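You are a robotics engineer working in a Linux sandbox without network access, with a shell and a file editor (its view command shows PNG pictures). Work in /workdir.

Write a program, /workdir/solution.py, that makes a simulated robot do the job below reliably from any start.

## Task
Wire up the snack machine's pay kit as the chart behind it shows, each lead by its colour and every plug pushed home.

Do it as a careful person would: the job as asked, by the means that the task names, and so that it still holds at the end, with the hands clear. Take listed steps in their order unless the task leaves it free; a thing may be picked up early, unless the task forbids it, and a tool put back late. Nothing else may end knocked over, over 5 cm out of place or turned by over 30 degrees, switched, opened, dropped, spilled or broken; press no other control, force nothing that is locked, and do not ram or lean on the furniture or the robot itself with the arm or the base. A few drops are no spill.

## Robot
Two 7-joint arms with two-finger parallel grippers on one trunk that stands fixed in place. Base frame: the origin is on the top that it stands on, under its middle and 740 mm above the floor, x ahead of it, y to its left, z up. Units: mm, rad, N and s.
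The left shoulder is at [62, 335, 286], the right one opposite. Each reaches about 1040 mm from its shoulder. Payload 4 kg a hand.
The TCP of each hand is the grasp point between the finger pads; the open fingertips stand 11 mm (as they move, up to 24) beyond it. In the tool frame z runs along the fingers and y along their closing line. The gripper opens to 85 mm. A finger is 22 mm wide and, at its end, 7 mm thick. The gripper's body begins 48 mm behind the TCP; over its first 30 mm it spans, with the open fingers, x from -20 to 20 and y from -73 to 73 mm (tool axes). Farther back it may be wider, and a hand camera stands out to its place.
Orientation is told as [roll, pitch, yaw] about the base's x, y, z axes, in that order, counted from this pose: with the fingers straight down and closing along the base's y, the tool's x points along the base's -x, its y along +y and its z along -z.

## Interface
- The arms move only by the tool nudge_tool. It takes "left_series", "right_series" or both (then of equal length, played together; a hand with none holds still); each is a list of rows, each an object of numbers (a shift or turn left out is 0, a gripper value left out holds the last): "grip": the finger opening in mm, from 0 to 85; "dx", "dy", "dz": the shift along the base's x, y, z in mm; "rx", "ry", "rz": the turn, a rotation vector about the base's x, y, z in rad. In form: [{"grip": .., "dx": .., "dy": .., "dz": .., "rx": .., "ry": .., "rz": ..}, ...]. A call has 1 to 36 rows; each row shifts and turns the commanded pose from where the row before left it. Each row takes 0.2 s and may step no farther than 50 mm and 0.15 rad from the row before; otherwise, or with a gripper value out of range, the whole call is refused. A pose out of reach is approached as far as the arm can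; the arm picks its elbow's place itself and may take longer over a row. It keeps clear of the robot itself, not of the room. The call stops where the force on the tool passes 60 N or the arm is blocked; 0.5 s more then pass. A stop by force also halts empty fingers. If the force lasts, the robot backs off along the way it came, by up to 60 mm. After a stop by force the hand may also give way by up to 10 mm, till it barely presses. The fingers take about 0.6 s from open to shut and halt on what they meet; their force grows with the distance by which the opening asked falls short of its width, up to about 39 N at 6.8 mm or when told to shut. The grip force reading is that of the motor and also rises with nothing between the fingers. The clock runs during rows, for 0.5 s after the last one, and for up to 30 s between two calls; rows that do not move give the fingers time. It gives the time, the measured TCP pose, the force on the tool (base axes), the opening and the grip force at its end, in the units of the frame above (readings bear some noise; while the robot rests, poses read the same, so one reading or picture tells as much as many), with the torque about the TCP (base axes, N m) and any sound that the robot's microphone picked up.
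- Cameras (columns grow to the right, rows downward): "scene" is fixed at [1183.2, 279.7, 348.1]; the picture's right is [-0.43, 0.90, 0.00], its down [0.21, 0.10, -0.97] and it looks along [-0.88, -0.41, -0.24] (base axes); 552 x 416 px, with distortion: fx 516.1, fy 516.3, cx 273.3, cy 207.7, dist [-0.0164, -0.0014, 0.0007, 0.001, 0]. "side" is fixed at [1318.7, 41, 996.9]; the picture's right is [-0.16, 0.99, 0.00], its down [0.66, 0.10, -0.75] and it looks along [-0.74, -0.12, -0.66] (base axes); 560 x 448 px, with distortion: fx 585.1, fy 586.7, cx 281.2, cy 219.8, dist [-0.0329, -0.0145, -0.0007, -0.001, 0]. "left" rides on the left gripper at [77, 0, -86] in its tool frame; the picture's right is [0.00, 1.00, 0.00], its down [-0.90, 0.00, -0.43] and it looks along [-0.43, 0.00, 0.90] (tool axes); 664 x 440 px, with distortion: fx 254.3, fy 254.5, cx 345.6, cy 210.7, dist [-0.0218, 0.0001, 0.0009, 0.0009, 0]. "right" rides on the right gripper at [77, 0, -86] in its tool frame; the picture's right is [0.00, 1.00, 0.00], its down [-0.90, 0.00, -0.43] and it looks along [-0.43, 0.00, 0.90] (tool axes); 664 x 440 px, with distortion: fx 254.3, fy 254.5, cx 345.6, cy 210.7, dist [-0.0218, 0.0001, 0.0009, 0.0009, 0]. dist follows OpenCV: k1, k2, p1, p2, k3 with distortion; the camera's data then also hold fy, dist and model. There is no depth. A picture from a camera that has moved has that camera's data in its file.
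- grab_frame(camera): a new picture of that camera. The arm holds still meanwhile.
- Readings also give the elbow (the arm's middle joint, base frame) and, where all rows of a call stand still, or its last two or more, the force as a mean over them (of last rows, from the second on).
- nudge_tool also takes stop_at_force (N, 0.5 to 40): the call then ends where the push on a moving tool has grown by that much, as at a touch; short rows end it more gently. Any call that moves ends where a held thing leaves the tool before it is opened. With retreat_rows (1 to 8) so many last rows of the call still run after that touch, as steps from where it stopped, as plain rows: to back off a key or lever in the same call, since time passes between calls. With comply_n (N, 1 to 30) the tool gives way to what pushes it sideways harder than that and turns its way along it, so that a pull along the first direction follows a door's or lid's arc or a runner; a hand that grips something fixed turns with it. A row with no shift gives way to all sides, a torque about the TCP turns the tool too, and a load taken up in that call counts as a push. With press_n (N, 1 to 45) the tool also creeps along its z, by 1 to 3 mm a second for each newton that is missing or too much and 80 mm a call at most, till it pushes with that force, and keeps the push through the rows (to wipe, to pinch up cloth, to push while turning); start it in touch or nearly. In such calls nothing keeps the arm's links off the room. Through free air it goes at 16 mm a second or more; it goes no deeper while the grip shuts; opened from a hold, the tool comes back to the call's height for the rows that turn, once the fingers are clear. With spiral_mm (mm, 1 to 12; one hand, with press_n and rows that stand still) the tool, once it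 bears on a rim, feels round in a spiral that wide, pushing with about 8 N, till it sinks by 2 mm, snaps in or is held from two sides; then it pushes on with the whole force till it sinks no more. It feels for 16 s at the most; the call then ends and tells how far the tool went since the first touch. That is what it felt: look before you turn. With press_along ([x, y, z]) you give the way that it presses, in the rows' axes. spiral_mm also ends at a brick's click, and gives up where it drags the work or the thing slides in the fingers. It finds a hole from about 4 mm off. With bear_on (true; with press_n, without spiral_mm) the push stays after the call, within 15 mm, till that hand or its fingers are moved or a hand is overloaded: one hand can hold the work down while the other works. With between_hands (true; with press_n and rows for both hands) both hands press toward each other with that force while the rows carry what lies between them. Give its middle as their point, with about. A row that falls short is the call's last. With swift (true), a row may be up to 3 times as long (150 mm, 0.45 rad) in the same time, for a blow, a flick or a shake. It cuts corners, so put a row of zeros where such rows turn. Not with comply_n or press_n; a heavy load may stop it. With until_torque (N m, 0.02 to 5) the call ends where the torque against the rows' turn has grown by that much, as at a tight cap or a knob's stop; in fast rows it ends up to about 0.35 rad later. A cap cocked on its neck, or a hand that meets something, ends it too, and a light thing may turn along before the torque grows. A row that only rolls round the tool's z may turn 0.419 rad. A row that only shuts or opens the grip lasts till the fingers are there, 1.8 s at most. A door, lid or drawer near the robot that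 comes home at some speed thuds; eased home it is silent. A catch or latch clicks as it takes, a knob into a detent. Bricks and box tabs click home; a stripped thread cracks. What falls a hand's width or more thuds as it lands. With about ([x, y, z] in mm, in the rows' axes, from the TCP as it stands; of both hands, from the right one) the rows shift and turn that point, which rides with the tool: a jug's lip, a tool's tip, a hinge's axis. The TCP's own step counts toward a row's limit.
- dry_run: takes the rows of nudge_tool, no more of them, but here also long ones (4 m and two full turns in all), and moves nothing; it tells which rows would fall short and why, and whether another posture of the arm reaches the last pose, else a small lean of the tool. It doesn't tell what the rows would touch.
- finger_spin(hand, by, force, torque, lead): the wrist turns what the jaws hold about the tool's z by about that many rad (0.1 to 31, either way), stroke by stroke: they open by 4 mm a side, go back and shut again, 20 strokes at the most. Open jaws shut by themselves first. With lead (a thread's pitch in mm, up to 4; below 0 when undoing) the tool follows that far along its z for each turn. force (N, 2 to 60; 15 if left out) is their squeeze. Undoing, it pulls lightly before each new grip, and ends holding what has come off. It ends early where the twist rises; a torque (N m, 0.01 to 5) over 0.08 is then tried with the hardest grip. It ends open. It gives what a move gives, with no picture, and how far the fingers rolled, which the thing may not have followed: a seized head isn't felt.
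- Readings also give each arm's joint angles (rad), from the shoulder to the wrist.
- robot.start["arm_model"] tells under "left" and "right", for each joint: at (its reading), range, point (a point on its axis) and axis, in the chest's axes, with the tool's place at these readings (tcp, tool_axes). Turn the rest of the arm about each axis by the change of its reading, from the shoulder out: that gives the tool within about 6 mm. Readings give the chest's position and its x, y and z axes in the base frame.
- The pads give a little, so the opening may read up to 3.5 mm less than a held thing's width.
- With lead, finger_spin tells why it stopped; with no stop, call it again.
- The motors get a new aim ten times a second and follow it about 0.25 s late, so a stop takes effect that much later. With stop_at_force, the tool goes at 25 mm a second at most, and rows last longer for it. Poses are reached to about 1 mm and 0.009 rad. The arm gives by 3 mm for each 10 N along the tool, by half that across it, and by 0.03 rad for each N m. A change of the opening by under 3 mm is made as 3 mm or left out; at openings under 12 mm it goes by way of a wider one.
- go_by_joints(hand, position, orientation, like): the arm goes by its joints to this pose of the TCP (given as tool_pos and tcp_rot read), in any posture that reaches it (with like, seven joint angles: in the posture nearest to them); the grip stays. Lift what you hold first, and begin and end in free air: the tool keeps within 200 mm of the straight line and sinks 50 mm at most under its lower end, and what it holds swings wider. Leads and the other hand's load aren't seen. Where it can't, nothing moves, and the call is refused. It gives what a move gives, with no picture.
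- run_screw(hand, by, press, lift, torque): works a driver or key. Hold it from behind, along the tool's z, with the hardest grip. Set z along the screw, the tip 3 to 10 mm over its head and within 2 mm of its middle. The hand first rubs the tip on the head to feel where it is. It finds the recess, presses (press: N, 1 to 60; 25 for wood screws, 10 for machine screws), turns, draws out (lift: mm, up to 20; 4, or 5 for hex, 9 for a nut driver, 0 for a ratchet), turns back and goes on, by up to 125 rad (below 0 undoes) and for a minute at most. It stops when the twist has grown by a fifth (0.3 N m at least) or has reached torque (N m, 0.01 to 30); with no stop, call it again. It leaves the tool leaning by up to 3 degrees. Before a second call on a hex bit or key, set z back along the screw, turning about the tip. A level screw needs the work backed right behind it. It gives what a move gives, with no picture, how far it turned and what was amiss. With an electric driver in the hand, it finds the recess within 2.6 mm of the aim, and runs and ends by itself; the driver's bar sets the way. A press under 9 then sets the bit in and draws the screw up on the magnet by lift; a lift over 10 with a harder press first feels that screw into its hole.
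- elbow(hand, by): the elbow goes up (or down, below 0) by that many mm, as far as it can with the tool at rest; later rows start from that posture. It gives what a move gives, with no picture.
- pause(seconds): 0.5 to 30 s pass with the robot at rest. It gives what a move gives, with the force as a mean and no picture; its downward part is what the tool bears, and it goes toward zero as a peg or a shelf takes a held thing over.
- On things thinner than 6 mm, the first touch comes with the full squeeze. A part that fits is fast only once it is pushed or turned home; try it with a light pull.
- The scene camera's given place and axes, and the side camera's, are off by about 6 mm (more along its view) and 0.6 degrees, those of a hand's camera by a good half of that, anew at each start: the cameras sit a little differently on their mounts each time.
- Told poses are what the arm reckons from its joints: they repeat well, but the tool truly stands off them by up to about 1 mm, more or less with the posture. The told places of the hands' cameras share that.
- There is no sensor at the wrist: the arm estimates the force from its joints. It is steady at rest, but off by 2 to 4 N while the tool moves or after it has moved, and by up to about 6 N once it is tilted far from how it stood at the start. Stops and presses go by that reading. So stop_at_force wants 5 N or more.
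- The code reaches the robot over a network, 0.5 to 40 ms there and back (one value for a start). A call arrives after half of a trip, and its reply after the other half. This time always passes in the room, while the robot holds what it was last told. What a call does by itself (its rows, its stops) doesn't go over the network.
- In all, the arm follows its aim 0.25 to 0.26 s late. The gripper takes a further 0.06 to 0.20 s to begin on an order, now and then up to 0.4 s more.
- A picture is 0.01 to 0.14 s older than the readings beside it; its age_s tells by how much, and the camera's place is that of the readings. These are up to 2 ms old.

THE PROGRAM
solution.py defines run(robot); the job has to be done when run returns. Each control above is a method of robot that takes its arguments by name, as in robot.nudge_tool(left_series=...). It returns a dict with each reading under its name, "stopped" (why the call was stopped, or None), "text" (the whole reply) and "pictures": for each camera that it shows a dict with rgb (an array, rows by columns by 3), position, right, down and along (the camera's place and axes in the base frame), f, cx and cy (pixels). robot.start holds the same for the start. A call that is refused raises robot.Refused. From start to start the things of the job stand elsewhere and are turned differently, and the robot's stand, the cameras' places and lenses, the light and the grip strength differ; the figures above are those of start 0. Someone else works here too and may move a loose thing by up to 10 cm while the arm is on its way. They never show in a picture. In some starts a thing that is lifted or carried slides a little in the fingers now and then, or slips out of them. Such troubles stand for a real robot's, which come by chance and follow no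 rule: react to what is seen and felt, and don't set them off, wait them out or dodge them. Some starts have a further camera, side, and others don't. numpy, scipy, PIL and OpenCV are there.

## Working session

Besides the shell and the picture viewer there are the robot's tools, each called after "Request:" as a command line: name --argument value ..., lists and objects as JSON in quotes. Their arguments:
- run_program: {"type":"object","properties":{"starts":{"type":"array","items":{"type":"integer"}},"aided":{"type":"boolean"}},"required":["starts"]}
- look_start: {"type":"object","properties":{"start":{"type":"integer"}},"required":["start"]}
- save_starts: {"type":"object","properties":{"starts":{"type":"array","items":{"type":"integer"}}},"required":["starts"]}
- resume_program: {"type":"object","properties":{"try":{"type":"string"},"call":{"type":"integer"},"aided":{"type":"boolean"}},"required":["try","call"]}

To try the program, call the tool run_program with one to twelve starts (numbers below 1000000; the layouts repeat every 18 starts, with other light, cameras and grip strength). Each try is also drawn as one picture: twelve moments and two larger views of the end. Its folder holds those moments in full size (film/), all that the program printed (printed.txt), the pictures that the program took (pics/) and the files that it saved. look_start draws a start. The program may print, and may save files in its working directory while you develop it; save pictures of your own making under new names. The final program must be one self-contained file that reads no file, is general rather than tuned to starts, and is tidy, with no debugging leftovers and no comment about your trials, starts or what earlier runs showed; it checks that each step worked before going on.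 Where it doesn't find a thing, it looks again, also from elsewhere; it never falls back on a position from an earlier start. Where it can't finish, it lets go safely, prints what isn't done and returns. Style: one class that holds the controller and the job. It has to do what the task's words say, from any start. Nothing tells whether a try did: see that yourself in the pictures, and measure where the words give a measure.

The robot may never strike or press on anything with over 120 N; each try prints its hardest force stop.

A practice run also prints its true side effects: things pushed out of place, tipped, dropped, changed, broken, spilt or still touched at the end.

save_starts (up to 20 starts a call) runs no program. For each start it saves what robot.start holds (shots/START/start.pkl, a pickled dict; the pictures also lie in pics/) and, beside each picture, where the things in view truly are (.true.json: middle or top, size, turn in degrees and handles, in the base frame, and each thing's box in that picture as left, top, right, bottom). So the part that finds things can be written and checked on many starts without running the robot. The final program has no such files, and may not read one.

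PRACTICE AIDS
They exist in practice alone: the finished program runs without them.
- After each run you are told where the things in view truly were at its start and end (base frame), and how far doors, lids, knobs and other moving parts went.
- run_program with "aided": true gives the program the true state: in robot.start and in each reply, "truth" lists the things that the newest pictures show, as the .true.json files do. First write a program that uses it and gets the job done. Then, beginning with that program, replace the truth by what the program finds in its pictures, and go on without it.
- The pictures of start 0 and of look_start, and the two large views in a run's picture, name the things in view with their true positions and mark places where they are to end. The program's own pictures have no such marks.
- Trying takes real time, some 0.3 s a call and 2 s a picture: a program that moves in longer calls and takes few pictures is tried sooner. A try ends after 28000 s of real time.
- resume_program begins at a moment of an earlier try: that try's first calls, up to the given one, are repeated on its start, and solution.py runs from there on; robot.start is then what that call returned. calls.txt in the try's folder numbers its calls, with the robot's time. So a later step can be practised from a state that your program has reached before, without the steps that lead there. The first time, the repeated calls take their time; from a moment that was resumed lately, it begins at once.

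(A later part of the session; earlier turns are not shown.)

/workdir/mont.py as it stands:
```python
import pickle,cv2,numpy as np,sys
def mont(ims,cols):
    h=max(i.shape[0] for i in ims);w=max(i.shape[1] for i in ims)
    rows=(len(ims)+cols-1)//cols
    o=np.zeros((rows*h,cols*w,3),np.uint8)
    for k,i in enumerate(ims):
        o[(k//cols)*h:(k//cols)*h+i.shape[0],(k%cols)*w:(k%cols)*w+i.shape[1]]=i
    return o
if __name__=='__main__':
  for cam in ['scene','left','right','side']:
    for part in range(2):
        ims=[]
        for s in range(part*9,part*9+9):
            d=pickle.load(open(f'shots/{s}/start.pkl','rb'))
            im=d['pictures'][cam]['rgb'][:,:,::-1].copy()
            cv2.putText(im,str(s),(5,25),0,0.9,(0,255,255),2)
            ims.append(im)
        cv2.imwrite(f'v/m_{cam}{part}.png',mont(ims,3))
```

View /workdir/v/m_scene0.png

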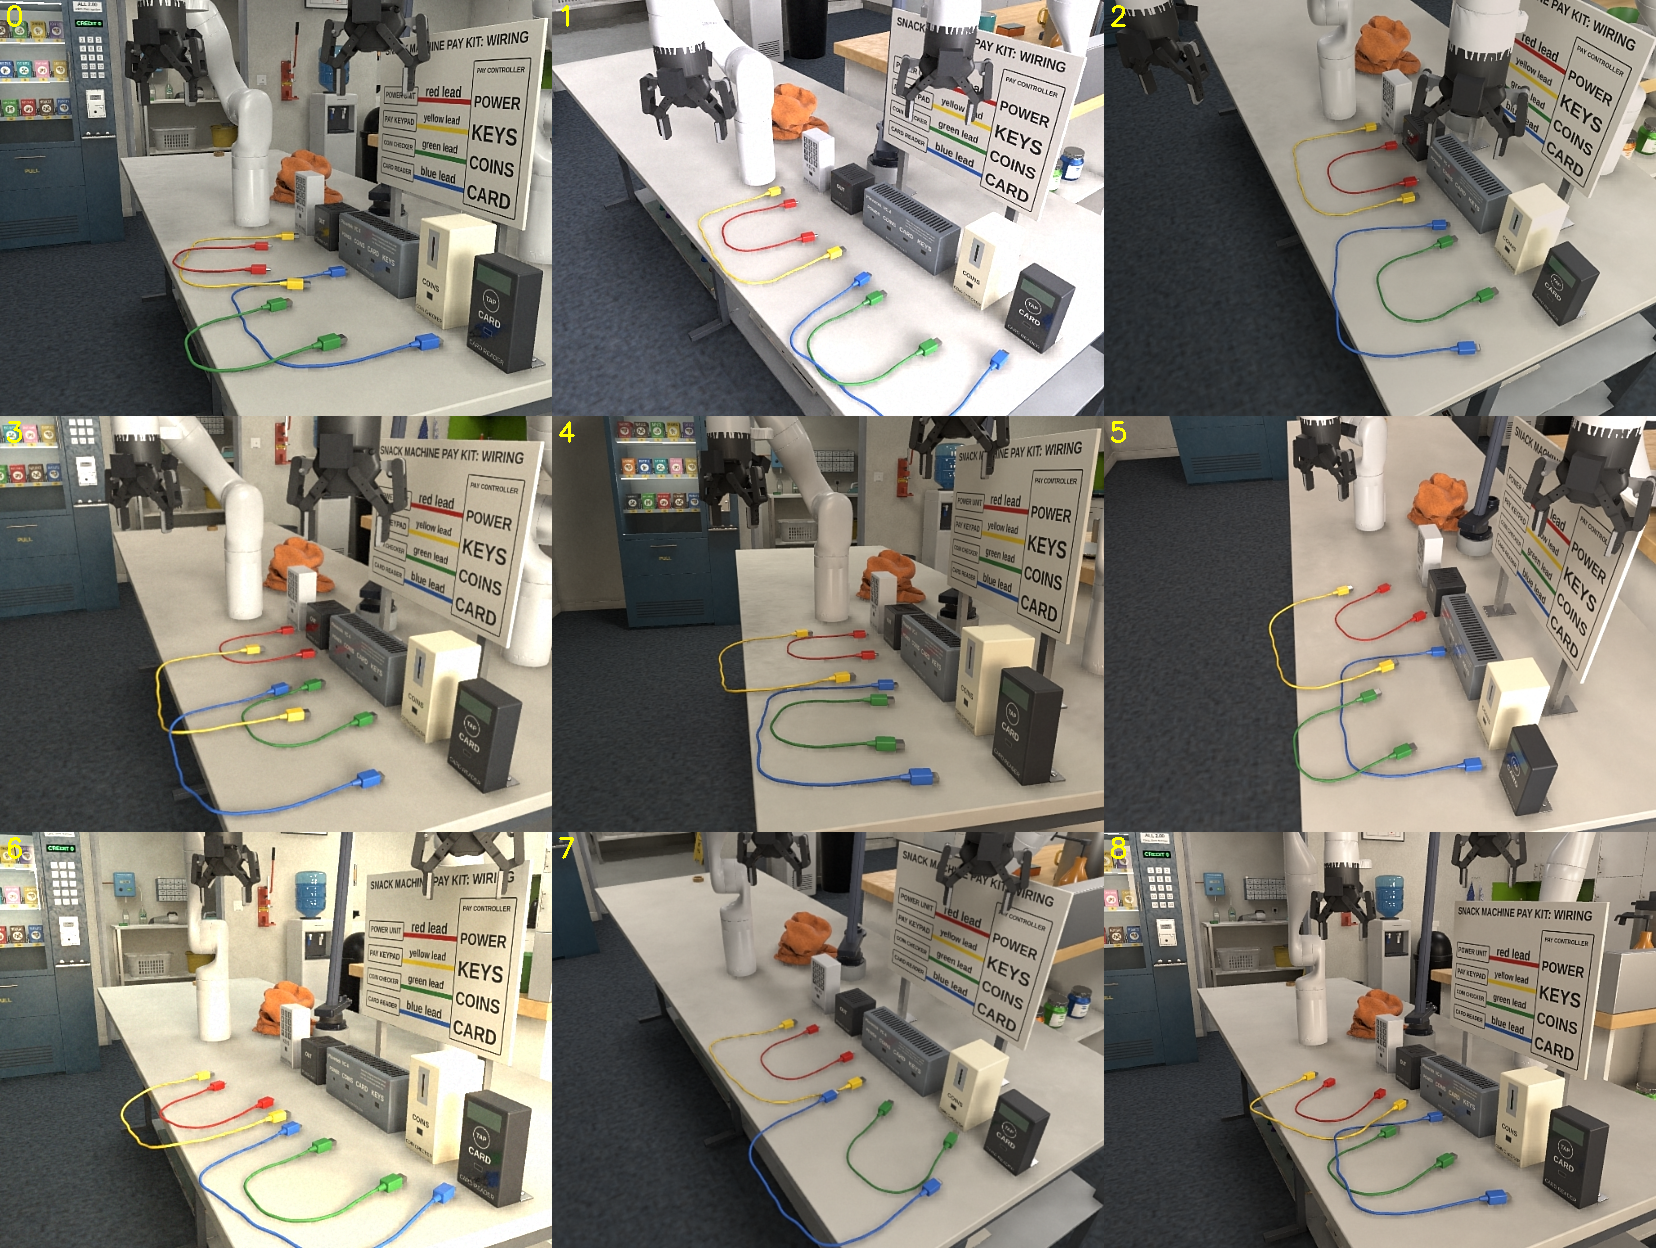

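View /workdir/v/m_scene1.png

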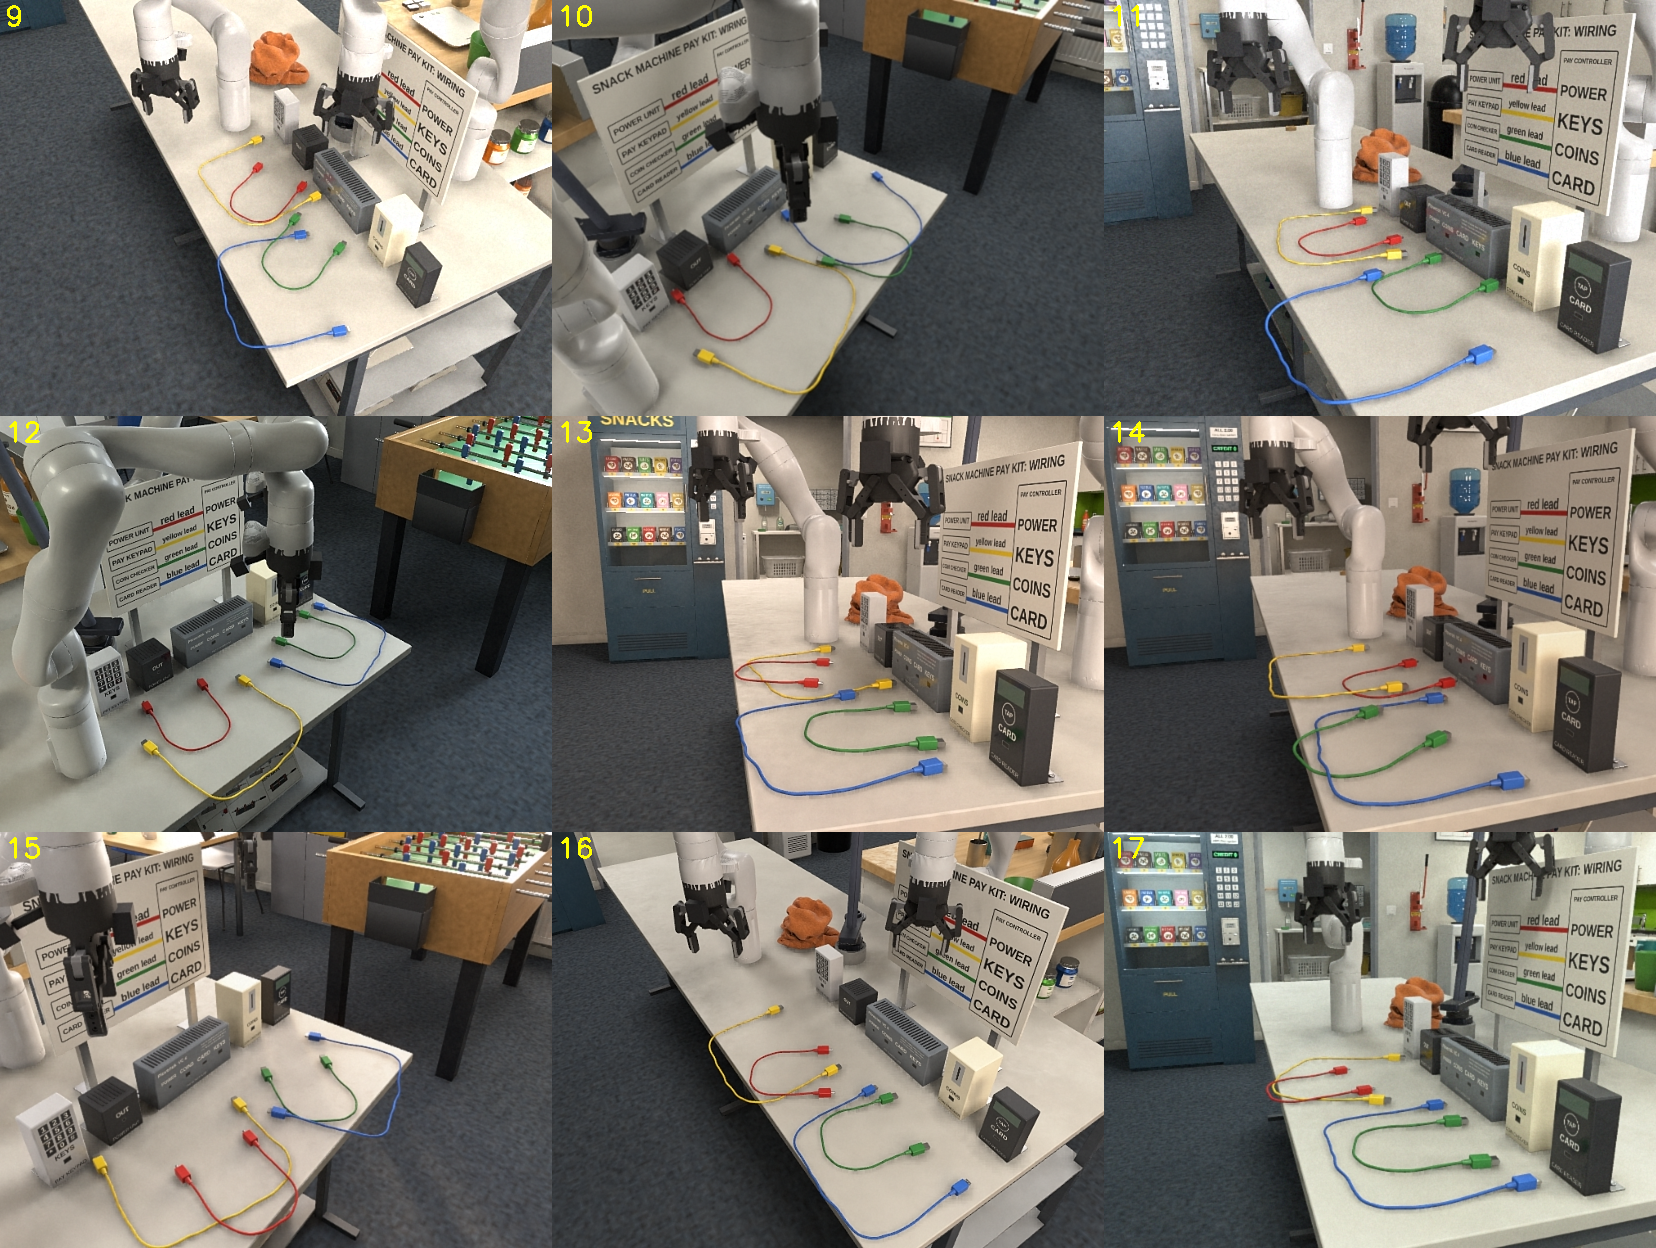

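View /workdir/v/m_left0.png

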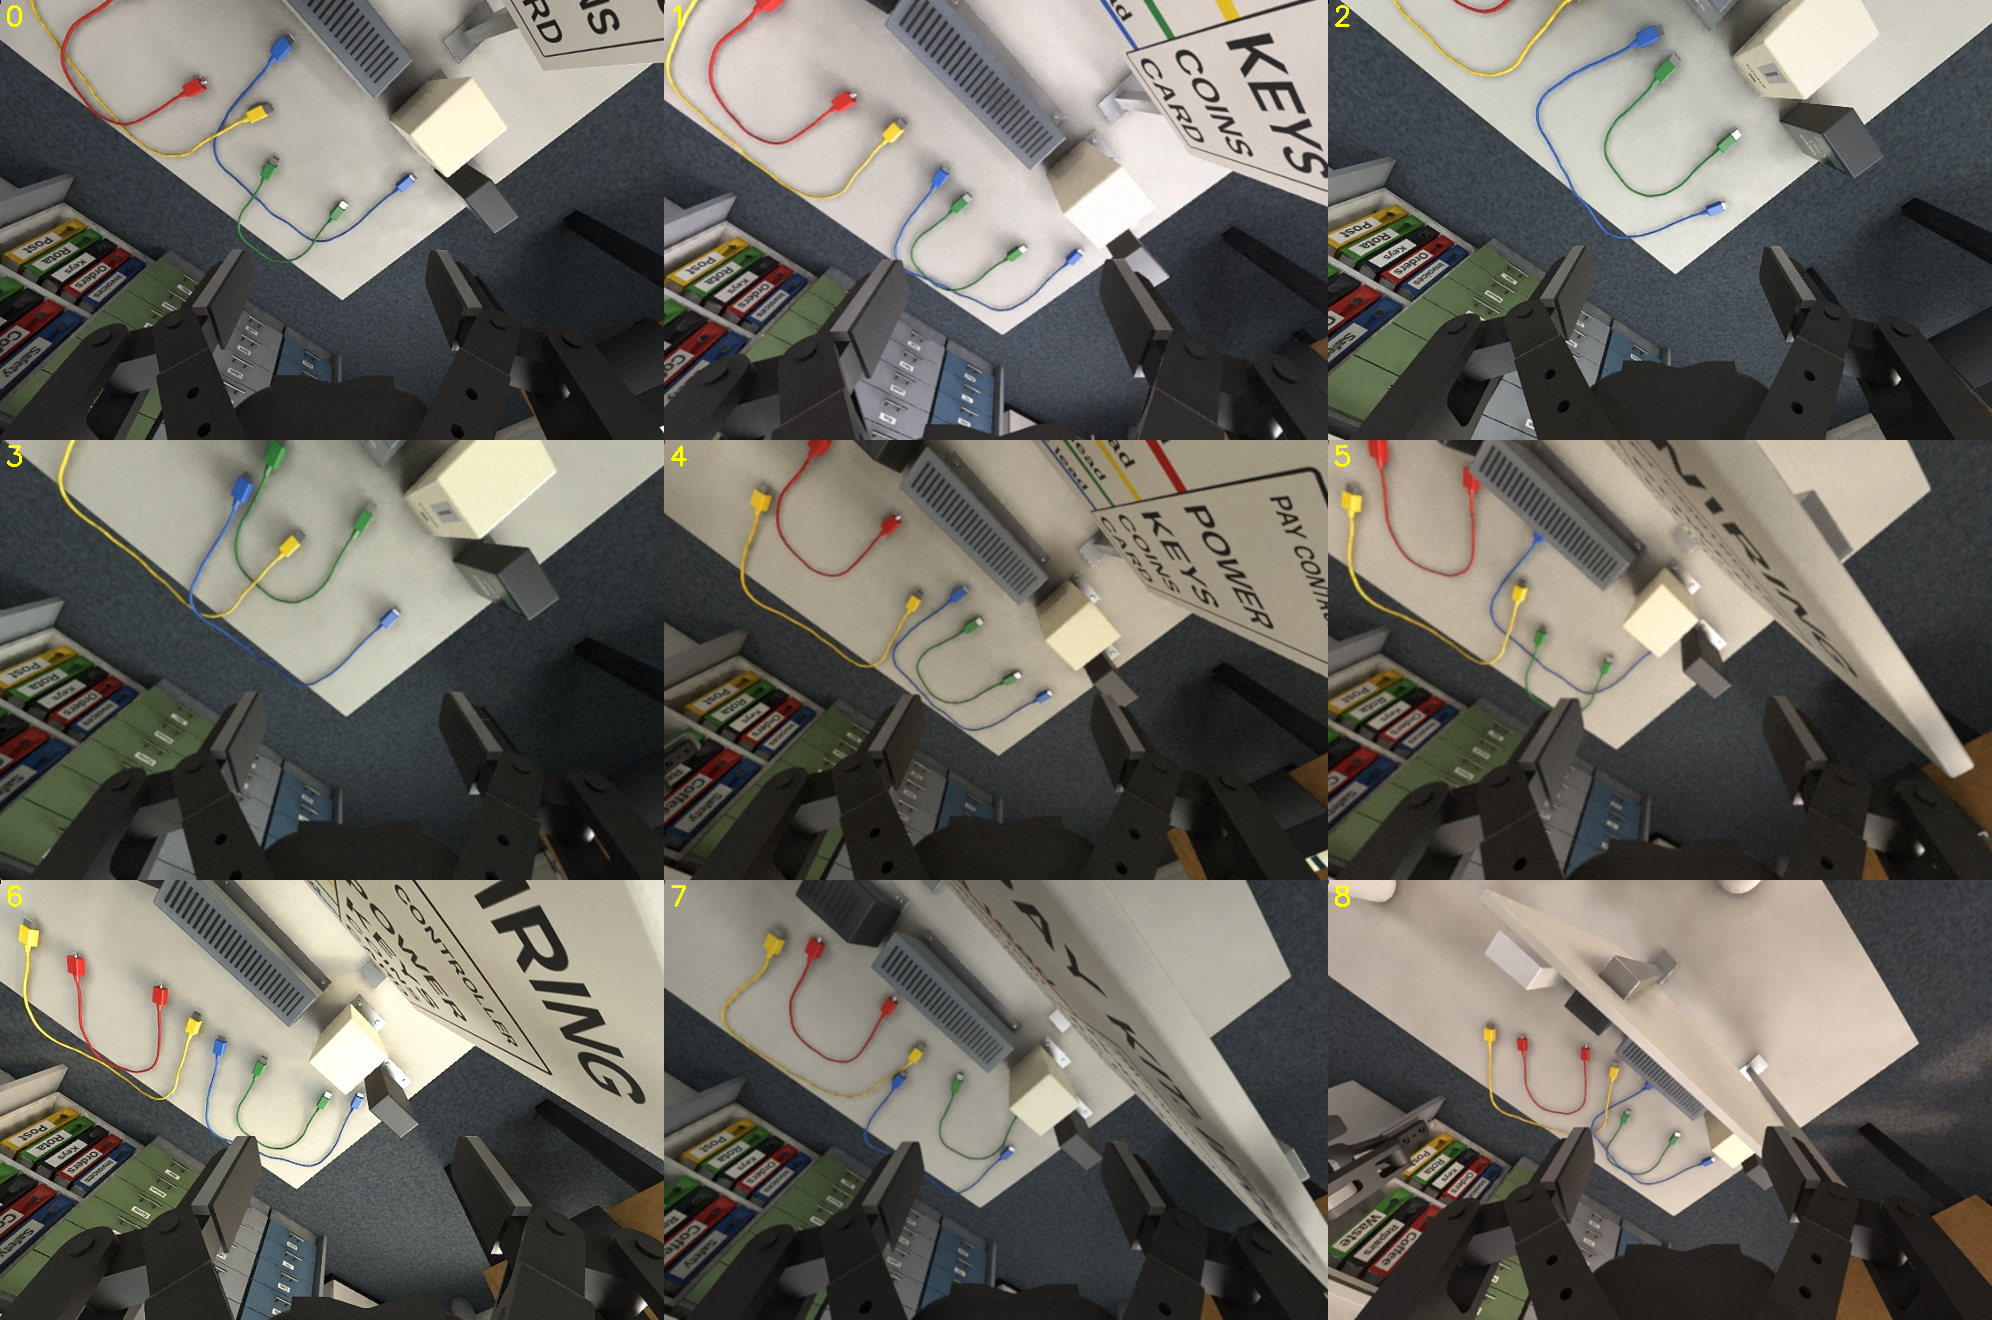

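View /workdir/v/m_right1.png

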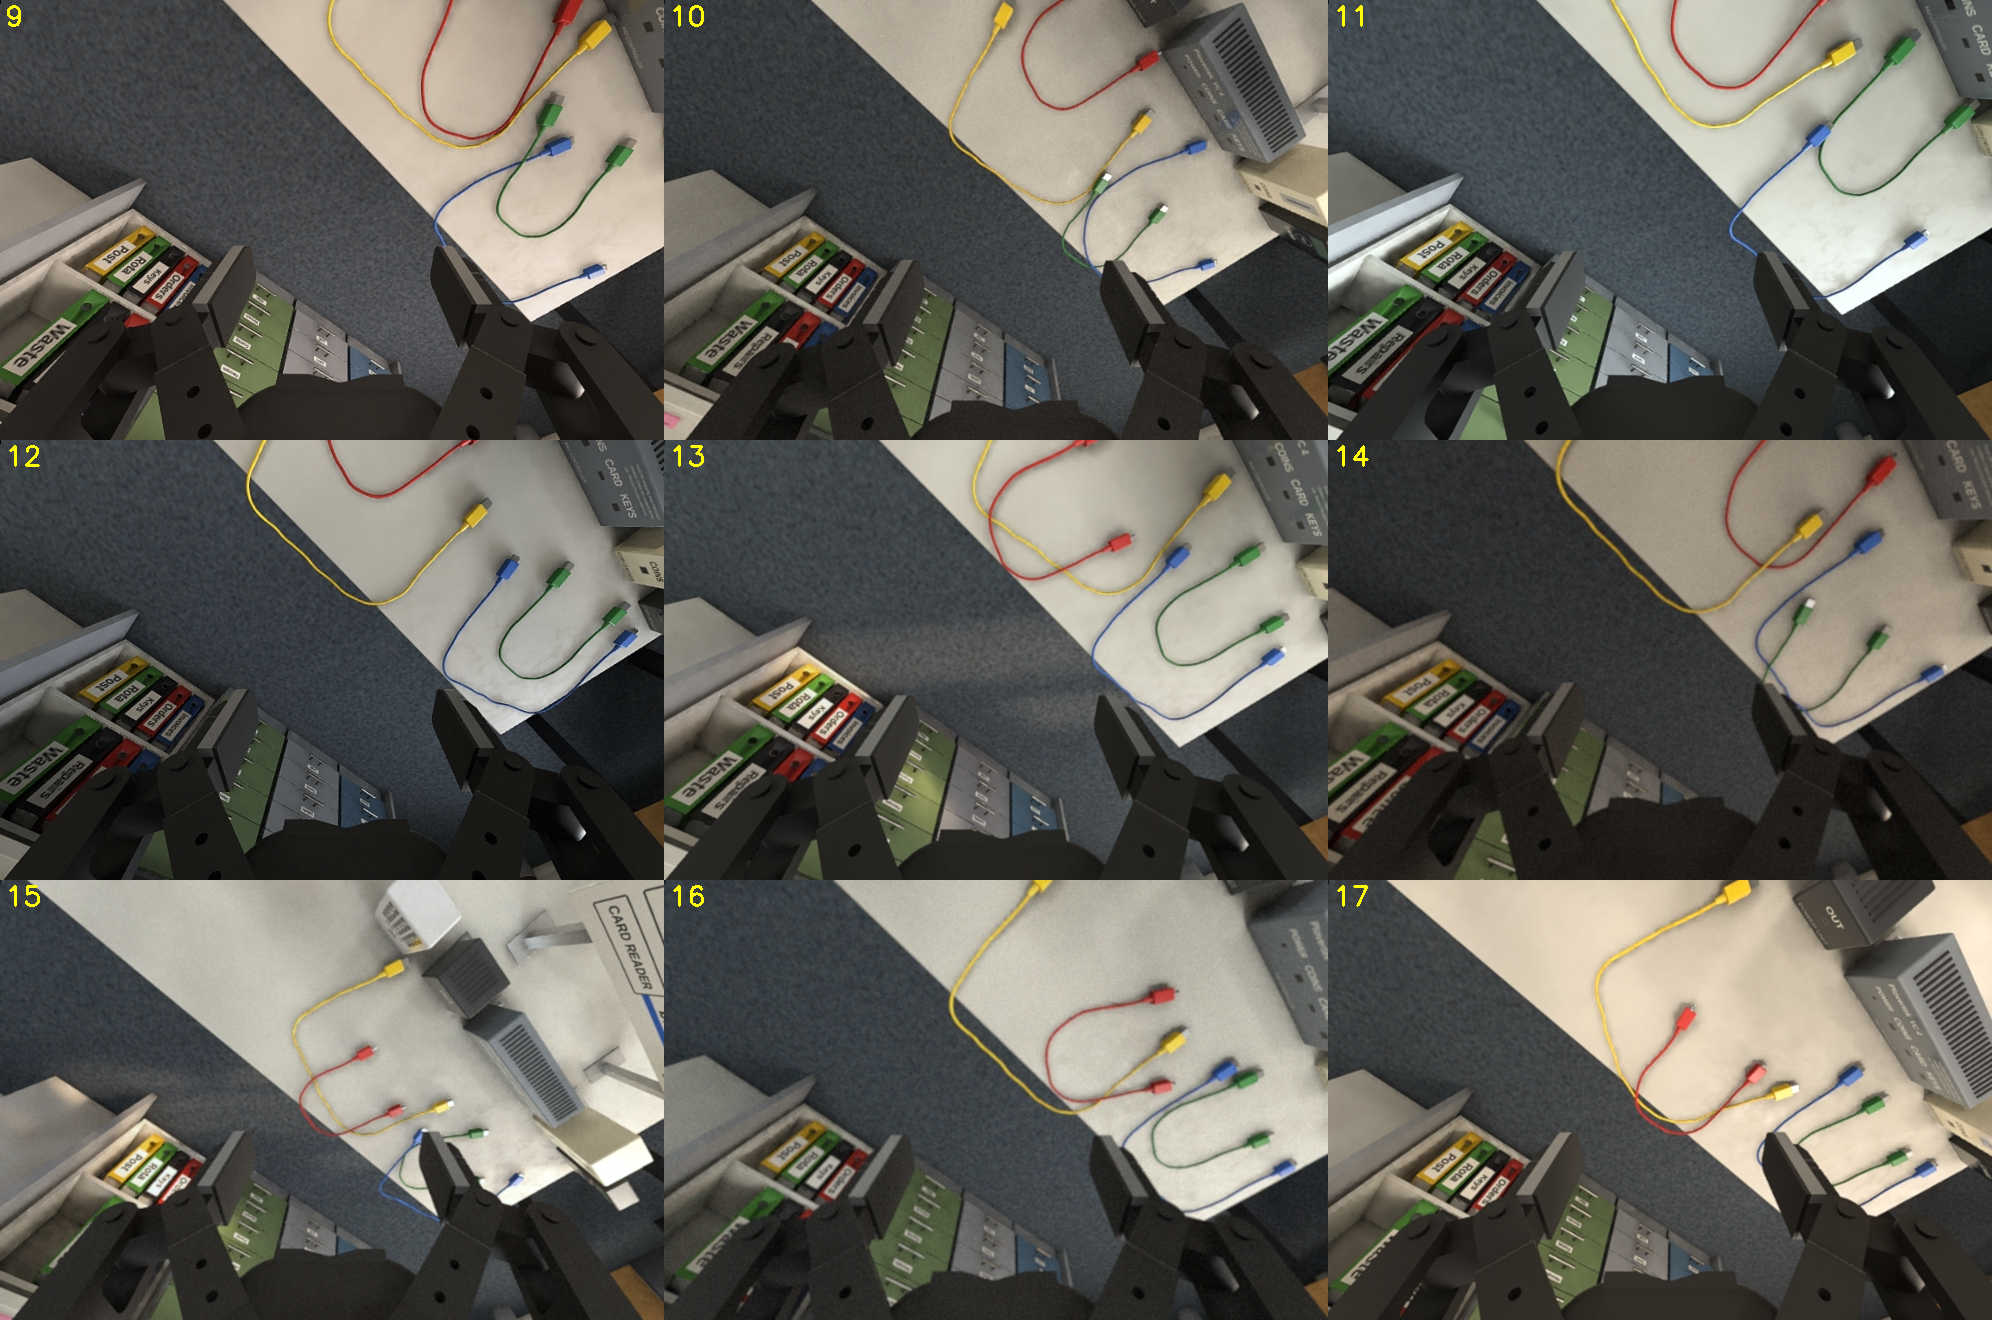

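```bash
cd /workdir; cat > geo.py <<'E'
import numpy as np,cv2,pickle
from scipy.spatial.transform import Rotation as Ro
R0=np.diag([-1.,1,-1])
def toolR(rpy): return Ro.from_euler('xyz',rpy).as_matrix()@R0
def camR(p): return np.array([p['right'],p['down'],p['along']],float)
def proj(p,P):
    P=np.asarray(P,float); q=(P-np.asarray(p['position']))@camR(p).T
    z=q[...,2]; x=q[...,0]/z; y=q[...,1]/z
    k1,k2,p1,p2,k3=p.get('dist',np.zeros(5)); r2=x*x+y*y
    s=1+k1*r2+k2*r2*r2+k3*r2**3
    xd=x*s+2*p1*x*y+p2*(r2+2*x*x); yd=y*s+p1*(r2+2*y*y)+2*p2*x*y
    uv=np.stack([p['f']*xd+p['cx'],p.get('fy',p['f'])*yd+p['cy']],-1)
    uv[(z<=1)|(r2>4)]=-1e4
    return uv
def ray(p,uv):
    K=np.array([[p['f'],0,p['cx']],[0,p.get('fy',p['f']),p['cy']],[0,0,1]])
    n=cv2.undistortPoints(np.asarray(uv,float).reshape(-1,1,2),K,np.asarray(p.get('dist',np.zeros(5)),float)).reshape(-1,2)
    return np.c_[n,np.ones(len(n))]@camR(p)
def onz(p,uv,z):
    d=ray(p,uv); o=np.asarray(p['position']); return o+d*((z-o[2])/d[:,2])[:,None]
def warp(p,o,u,v,nu,nv,interp=cv2.INTER_CUBIC):
    a,b=np.meshgrid(np.arange(nu),np.arange(nv))
    P=np.asarray(o,float)+a[...,None]*np.asarray(u,float)+b[...,None]*np.asarray(v,float)
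    uv=proj(p,P).astype(np.float32)
    return cv2.remap(p['rgb'],uv[...,0],uv[...,1],interp)
def load(s): return pickle.load(open(f'shots/{s}/start.pkl','rb'))
E
python3 -c "
from geo import *
from mont import mont
np.set_printoptions(precision=3,suppress=True)
ims=[]
for s in range(18):
    d=load(s)
    for h in ['left','right']:
        p=d['pictures'][h];R=toolR(d[h+'_tcp_rot'])
        print(s,h,R.T@(p['position']-d[h+'_tool_pos']),R.T@p['along'],p['f'],p['cx'],p['cy'],d[h+'_tcp_rot'],d[h+'_joint angles'])
    im=warp(d['pictures']['side'],[-100,600,0],[2,0,0],[0,-2,0],500,550)[:,:,::-1].copy()
    cv2.putText(im,str(s),(5,25),0,0.9,(0,255,255),2)
    for c in [(60,330),(60,-330),(0,0)]: cv2.circle(im,((c[0]+100)//2,(600-c[1])//2),23,(0,0,255),1)
    ims.append(im)
cv2.imwrite('v/top.png',mont([ims[i] for i in (0,1,5,6,8,15)],3))
"
```

```text
0 left [ 77.2   0.  -86.3] [-0.431  0.     0.902] 254.3 345.6 210.7 [0.0, 0.0, 0.0] [0.351, 0.401, -0.344, 1.276, 0.133, 1.487, 2.459]
0 right [ 76.33   -0.63  -85.154] [-0.43  -0.     0.903] 254.3 345.6 210.7 [0.002, -0.002, 0.0] [-0.571, 0.529, -1.218, 1.456, 0.492, 1.496, 2.506]
1 left [ 76.9   0.4 -86.1] [-0.43   0.001  0.903] 254.3 345.6 210.7 [0.0, 0.0, 0.0] [0.443, 0.216, -0.288, 1.553, 0.063, 1.381, 2.403]
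1 right [ 77.6    -0.729 -85.302] [-0.431 -0.001  0.902] 254.3 345.6 210.7 [0.002, 0.0, 0.0] [-0.845, 0.644, -1.545, 1.609, 0.644, 1.524, 2.412]
2 left [ 76.8    -0.218 -85.9  ] [-0.431 -0.001  0.903] 254.3 345.6 210.7 [-0.002, 0.0, 0.002] [0.304, 0.614, -0.412, 0.991, 0.232, 1.574, 2.496]
2 right [ 77.329   0.345 -85.855] [-0.43  -0.001  0.903] 254.3 345.6 210.7 [0.0, -0.002, -0.002] [0.45, 0.581, 1.114, 1.346, -0.517, 1.52, -2.525]
3 left [ 76.9   0.  -86.5] [-0.43  -0.002  0.903] 254.3 345.6 210.7 [0.0, 0.0, 0.0] [0.251, 0.625, -0.506, 1.012, 0.288, 1.567, 2.466]
3 right [ 76.329   0.471 -85.452] [-0.429 -0.     0.903] 254.3 345.6 210.7 [0.002, -0.002, 0.0] [-0.878, 0.7, -1.606, 1.663, 0.7, 1.52, 2.361]
4 left [ 77.028   0.    -86.154] [-0.429  0.     0.903] 254.3 345.6 210.7 [0.0, -0.002, 0.0] [0.283, 0.188, -0.457, 1.447, 0.084, 1.524, 2.407]
4 right [ 76.9  -0.9 -85.5] [-0.429  0.001  0.903] 254.3 345.6 210.7 [0.0, 0.0, 0.0] [-0.637, 0.564, -1.271, 1.557, 0.543, 1.424, 2.471]
5 left [ 76.814   0.    -86.077] [-0.432  0.001  0.902] 254.3 345.6 210.7 [0.0, -0.001, 0.0] [0.586, 0.517, 1.204, 1.183, -0.487, 1.735, -2.66]
5 right [ 77.401  -0.24  -85.9  ] [-0.431  0.001  0.903] 254.3 345.6 210.7 [-0.002, 0.0, 0.003] [-0.169, 0.372, -0.841, 1.587, 0.284, 1.314, 2.435]
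6 left [ 76.728   0.027 -86.254] [-0.43   0.001  0.903] 254.3 345.6 210.7 [-0.002, -0.002, 0.0] [0.428, 0.414, 0.773, 1.171, -0.288, 1.662, -2.866]
6 right [ 77.4   0.4 -85.4] [-0.431  0.001  0.902] 254.3 345.6 210.7 [0.0, 0.0, 0.0] [0.288, 0.124, -0.365, 1.503, 0.044, 1.522, 2.489]
7 left [ 76.928   0.172 -86.154] [-0.43   0.001  0.903] 254.3 345.6 210.7 [0.002, -0.002, 0.0] [2.3, -0.546, 1.576, 1.398, 0.555, 1.716, 2.508]
7 right [ 77.3    -0.314 -85.5  ] [-0.43  -0.     0.903] 254.3 345.6 210.7 [0.001, 0.0, 0.0] [0.353, 0.171, -0.354, 1.48, 0.059, 1.501, 2.436]
8 left [ 76.9  -0.3 -86.1] [-0.431 -0.001  0.902] 254.3 345.6 210.7 [0.0, 0.0, 0.0] [1.477, -0.166, 0.846, 1.44, 0.127, 1.81, 2.534]
8 right [ 76.4     0.615 -85.301] [-0.431 -0.002  0.902] 254.3 345.6 210.7 [-0.001, 0.0, 0.0] [0.471, 0.204, -0.257, 1.473, 0.052, 1.471, 2.414]
9 left [ 76.7  -0.4 -86.2] [-0.43  -0.002  0.903] 254.3 345.6 210.7 [0.0, 0.0, 0.0] [0.37, 0.391, -0.311, 1.251, 0.117, 1.517, 2.477]
9 right [ 77.6  -0.1 -85.3] [-0.431 -0.002  0.902] 254.3 345.6 210.7 [0.0, 0.0, 0.0] [-0.909, 0.703, -1.628, 1.677, 0.703, 1.525, 2.367]
10 left [ 76.8  -0.2 -85.8] [-0.43  -0.001  0.903] 254.3 345.6 210.7 [0.0, 0.0, 0.0] [-0.003, 0.353, -0.668, 1.485, 0.22, 1.381, 2.464]
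10 right [ 75.973   0.467 -85.347] [-0.43  -0.002  0.903] 254.3 345.6 210.7 [0.002, 0.002, -0.004] [2.04, -0.518, 1.216, 1.651, 0.485, 1.672, 2.32]
11 left [ 76.7   0.3 -86.1] [-0.431 -0.001  0.902] 254.3 345.6 210.7 [0.0, 0.0, 0.0] [0.187, 0.351, -0.468, 1.379, 0.157, 1.449, 2.492]
11 right [ 77.3  -0.4 -85.5] [-0.431 -0.001  0.902] 254.3 345.6 210.7 [0.0, 0.0, 0.0] [-0.719, 0.583, -1.349, 1.599, 0.572, 1.426, 2.461]
12 left [ 76.8   0.5 -86.1] [-0.431 -0.002  0.902] 254.3 345.6 210.7 [0.0, 0.0, 0.0] [0.278, 0.431, -0.442, 1.41, 0.185, 1.34, 2.416]
12 right [ 77.228  -0.855 -85.355] [-0.43  -0.001  0.903] 254.3 345.6 210.7 [0.0, -0.002, -0.002] [-0.661, 0.538, -1.319, 1.461, 0.52, 1.538, 2.503]
13 left [ 77.1  -0.2 -86.2] [-0.432  0.001  0.902] 254.3 345.6 210.7 [0.0, 0.0, 0.0] [0.22, 0.614, -0.506, 1.11, 0.284, 1.482, 2.47]
13 right [ 76.129   0.4   -85.552] [-0.431  0.001  0.903] 254.3 345.6 210.7 [0.0, -0.002, 0.0] [-0.815, 0.571, -1.464, 1.545, 0.567, 1.534, 2.489]
14 left [ 76.9    -0.054 -86.1  ] [-0.43   0.002  0.903] 254.3 345.6 210.7 [0.0, 0.0, -0.002] [0.405, 0.415, -0.316, 1.096, 0.126, 1.648, 2.457]
14 right [ 77.     -0.47  -84.999] [-0.43   0.003  0.903] 254.3 345.6 210.7 [-0.002, 0.0, 0.0] [-0.548, 0.565, -1.196, 1.532, 0.531, 1.407, 2.461]
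15 left [ 76.8   0.2 -86.2] [-0.43   0.001  0.903] 254.3 345.6 210.7 [0.0, 0.0, 0.0] [0.166, 0.627, 0.763, 0.946, -0.421, 1.702, -2.705]
15 right [ 76.7  -0.3 -84.2] [-0.43  -0.     0.903] 254.3 345.6 210.7 [0.0, 0.0, 0.0] [0.302, 0.155, -0.387, 1.51, 0.059, 1.487, 2.452]
16 left [ 76.8    -0.272 -86.2  ] [-0.43   0.002  0.903] 254.3 345.6 210.7 [-0.002, 0.0, 0.0] [-0.349, 0.283, -0.878, 1.702, 0.227, 1.262, 2.564]
16 right [ 76.4   0.7 -85.4] [-0.429  0.002  0.903] 254.3 345.6 210.7 [0.0, 0.0, 0.0] [-0.281, 0.546, -0.942, 1.412, 0.44, 1.403, 2.478]
17 left [ 76.6     0.172 -85.9  ] [-0.43  -0.001  0.903] 254.3 345.6 210.7 [0.002, 0.0, 0.0] [-0.276, 0.145, -0.665, 1.525, 0.089, 1.504, 2.752]
17 right [ 77.701  -0.445 -85.2  ] [-0.431 -0.002  0.902] 254.3 345.6 210.7 [0.0, 0.0, 0.002] [0.061, 0.38, -0.614, 1.518, 0.225, 1.312, 2.443]
```

View /workdir/v/top.png

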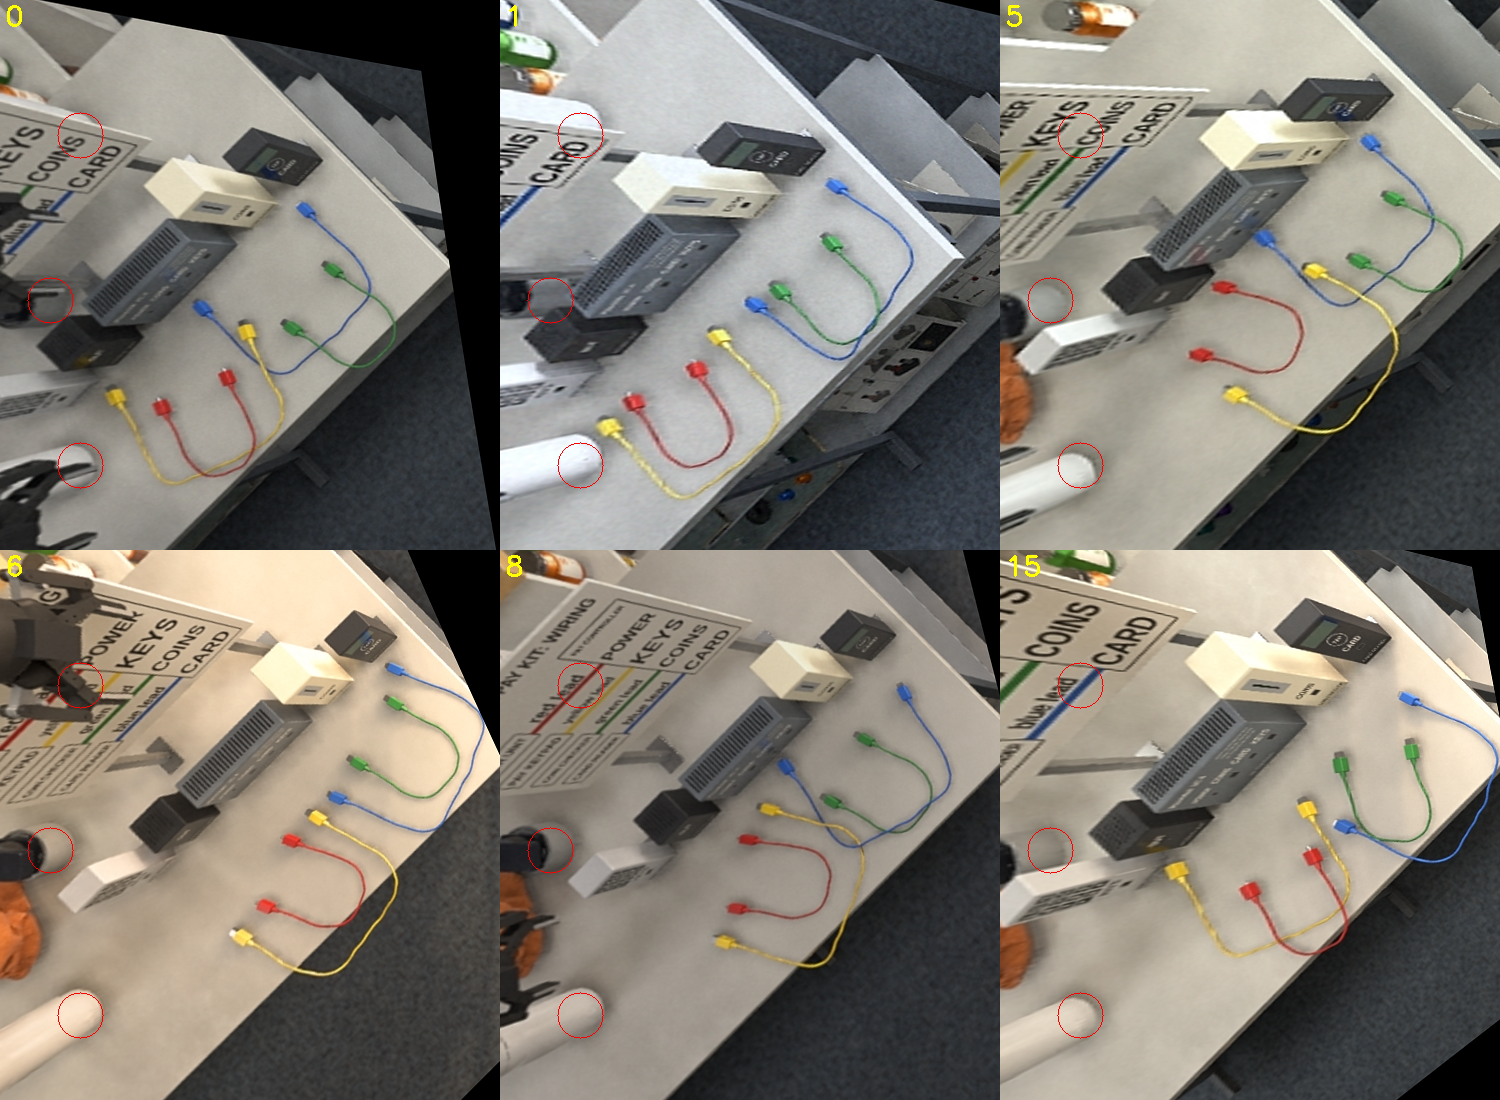

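```bash
cd /workdir
cat > base.py <<'E'
import numpy as np, pickle, time
from scipy.spatial.transform import Rotation as Ro
R0=np.diag([-1.,1,-1])
def pose_R(heading,tilt):
    """heading: direction (deg) the plug points; tilt: lean of the tool away from it"""
    h=np.radians(heading);t=np.radians(tilt)
    f=np.array([np.cos(h),np.sin(h),0]);up=np.array([0,0,1.])
    z=-up*np.cos(t)+f*np.sin(t); x=-f*np.cos(t)-up*np.sin(t)
    return np.c_[x,np.cross(z,x),z]
class B:
    def __init__(s,robot):
        s.r=robot;s.last=robot.start;s.shots=[]
    def pose(s,h):
        return np.array(s.last[h+'_tool_pos']),Ro.from_euler('xyz',s.last[h+'_tcp_rot']).as_matrix()@R0
    def move(s,h,p,R=None,grip=None,step=40,**kw):
        p0,Ra=s.pose(h); R=Ra if R is None else R
        d=np.asarray(p,float)-p0; w=Ro.from_matrix(R@Ra.T).as_rotvec()
        n=int(max(1,np.ceil(np.linalg.norm(d)/step),np.ceil(np.linalg.norm(w)/0.13)))
        row=dict(zip(['dx','dy','dz','rx','ry','rz'],map(float,np.r_[d,w]/n)))
        if grip is not None: row['grip']=grip
        t=time.time()
        s.last=s.r.nudge_tool(**{h+'_series':[row]*n+[{}]},**kw)
        p1,R1=s.pose(h)
        print('move',h,np.round(p,1),'err',np.round(p1-p,1),np.round(Ro.from_matrix(R@R1.T).as_rotvec(),3),s.last['stopped'],s.last[h+'_joint angles'],s.last[h+'_elbow'],s.last[h+'_contact_force'],list(s.last.get('pictures',{})),round(time.time()-t,1))
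        return s.last
    def snap(s,cam,tag=''):
        r=s.r.grab_frame(camera=cam)
        p=dict(r['pictures'][cam]);p['tag']=tag;p['cam']=cam
        p['read']={k:v for k,v in s.last.items() if k not in('pictures','text','arm_model')}
        if not s.shots: print(r['text'],list(r))
        s.shots.append(p);pickle.dump(s.shots,open('shots.pkl','wb'))
        return p
E
cat base.py > solution.py; cat >> solution.py <<'E'
def run(robot):
    b=B(robot)
    u=np.array([1,1,0])/2**.5;n=np.array([1,-1,0])/2**.5;up=np.array([0,0,1.])
    o=np.array([296,41,0.])
    r=b.move('right',[400,-560,350]); print(r['text'])
    b.move('left',o+n*150+up*300,pose_R(60,0))
    b.move('left',o+n*150+up*300,pose_R(135,0)); b.snap('left','high')
    b.snap('scene');b.snap('side')
    b.move('left',o+n*170+up*200,pose_R(135,30)); b.snap('left','mid')
    for a in (0,-50,50,170,280):
        b.move('left',o+u*a+n*70+up*170,pose_R(135,30))
        b.move('left',o+u*a+n*45+up*60,pose_R(135,30)); b.snap('left',f'face{a}')
        if a==0: b.snap('scene');b.snap('side')
        b.move('left',o+u*a+n*70+up*170,pose_R(135,30))
    for a in (-170,-270):
        b.move('left',o+u*a+n*70+up*170,pose_R(135,30))
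        b.move('left',o+u*a+n*45+up*60,pose_R(135,30)); b.snap('left',f'face{a}')
        b.move('left',o+u*a+n*70+up*170,pose_R(135,30))
    b.snap('scene');b.snap('side')
E
```

```text
(no output)
```

Request:
run_program --starts '[0]'

```text
start 0: the program ran to its end; ended at 35 s after 40 calls; force stops 0; side effects: none; picture: runs/002_start0/film.png
truly, at the start (base frame, mm): red lead middle [354.0, -280.0, 5.0]; red plug middle [245.0, -209.0, 8.0], turned 25.0 degrees; red plug middle [372.0, -150.0, 8.0], turned 24.0 degrees; yellow lead middle [345.0, -260.0, 3.0]; yellow plug middle [154.0, -187.0, 8.0], turned 28.0 degrees; yellow plug middle [410.0, -59.0, 8.0], turned 23.0 degrees; green lead middle [631.0, -60.0, 3.0]; green plug middle [580.0, 63.0, 8.0], turned 53.0 degrees; green plug middle [501.0, -52.0, 8.0], turned 55.0 degrees; blue lead middle [529.0, -24.0, 3.0]; blue plug middle [526.0, 181.0, 8.0], turned 44.0 degrees; blue plug middle [324.0, -14.0, 8.0], turned 42.0 degrees
truly, at the end (base frame, mm): red lead middle [354.0, -280.0, 5.0]; red plug middle [245.0, -209.0, 8.0], turned 25.0 degrees; red plug middle [372.0, -150.0, 8.0], turned 24.0 degrees; yellow lead middle [345.0, -260.0, 3.0]; yellow plug middle [154.0, -187.0, 8.0], turned 28.0 degrees; yellow plug middle [410.0, -59.0, 8.0], turned 23.0 degrees; green lead middle [631.0, -60.0, 3.0]; green plug middle [580.0, 63.0, 8.0], turned 53.0 degrees; green plug middle [501.0, -52.0, 8.0], turned 55.0 degrees; blue lead middle [529.0, -24.0, 3.0]; blue plug middle [526.0, 181.0, 8.0], turned 44.0 degrees; blue plug middle [324.0, -14.0, 8.0], turned 42.0 degrees
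[] 0.4
move left [543.5 189.5 170. ] err [-10.1 -11.8   5.4] [0.005 0.007 0.001] stopped in row 4 (left hand): the arm was blocked (upper arm on something outside); the commanded pose is now the measured one [0.398, 0.93, -0.052, 0.942, 0.215, 1.758, 0.333] [373.1, 204.1, 538.0] [-1.6, -0.9, 1.3] [] 0.6
move left [525.8 207.2  60. ] err [  2.3 -17.6  95.7] [0.01  0.025 0.006] stopped in row 3 (left hand): the arm was blocked (upper arm on something outside); the commanded pose is now the measured one [0.386, 0.906, -0.051, 1.054, 0.222, 1.651, 0.328] [369.0, 210.9, 546.0] [0.6, 0.8, 0.7] [] 0.5
move left [543.5 189.5 170. ] err [ 0.3 -0.3  5. ] [ 0.007  0.013 -0.001] None [0.379, 0.939, -0.045, 0.922, 0.222, 1.758, 0.358] [377.0, 210.0, 534.1] [-0.4, 0.1, 1.2] [] 0.3
move left [ 225.3 -128.7  170. ] err [109.3 108.7   0.5] [-0.002  0.002 -0.003] stopped in row 10 (left hand): the arm was blocked; the commanded pose is now the measured one [0.808, 0.843, -0.136, 1.155, 0.031, 1.669, -0.15] [281.1, 106.8, 566.2] [-1.5, 0.4, 2.5] [] 0.6
move left [ 207.6 -111.    60. ] err [120.1  83.9 105.3] [ 0.003  0.014 -0.014] stopped in row 2 (left hand): the arm was blocked (upper arm on something outside); the commanded pose is now the measured one [0.822, 0.843, -0.136, 1.169, 0.024, 1.642, -0.176] [277.1, 104.0, 567.0] [-0.8, 1.1, 2.0] [] 0.5
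move left [ 225.3 -128.7  170. ] err [94.3 92.1 -2.2] [ 0.008  0.014 -0.023] stopped in row 2 (left hand): the arm was blocked (upper arm on something outside); the commanded pose is now the measured one [0.84, 0.841, -0.14, 1.161, 0.012, 1.644, -0.201] [273.0, 101.1, 567.1] [0.4, 1.0, 0.4] [] 0.3
move left [ 154.6 -199.4  170. ] err [151.9 147.1   2.6] [ 0.019  0.019 -0.03 ] stopped in row 2 (left hand): the arm was blocked; the commanded pose is now the measured one [0.867, 0.838, -0.145, 1.145, -0.003, 1.648, -0.236] [265.9, 95.0, 568.0] [-0.7, -0.8, 2.5] [] 0.3
move left [ 136.9 -181.7   60. ] err [160.6 118.9 110.1] [ 0.027  0.03  -0.034] stopped in row 2 (left hand): the arm was blocked (upper arm on something outside); the commanded pose is now the measured one [0.888, 0.838, -0.148, 1.147, -0.01, 1.63, -0.262] [261.0, 91.0, 567.8] [0.2, 0.4, 2.5] [] 0.3
move left [ 154.6 -199.4  170. ] err [124.2 114.7   8.9] [ 0.038  0.037 -0.043] stopped in row 3 (left hand): the arm was blocked; the commanded pose is now the measured one [0.932, 0.838, -0.154, 1.114, -0.03, 1.644, -0.314] [250.1, 83.1, 568.1] [-0.6, 1.1, 2.8] [] 0.3
```

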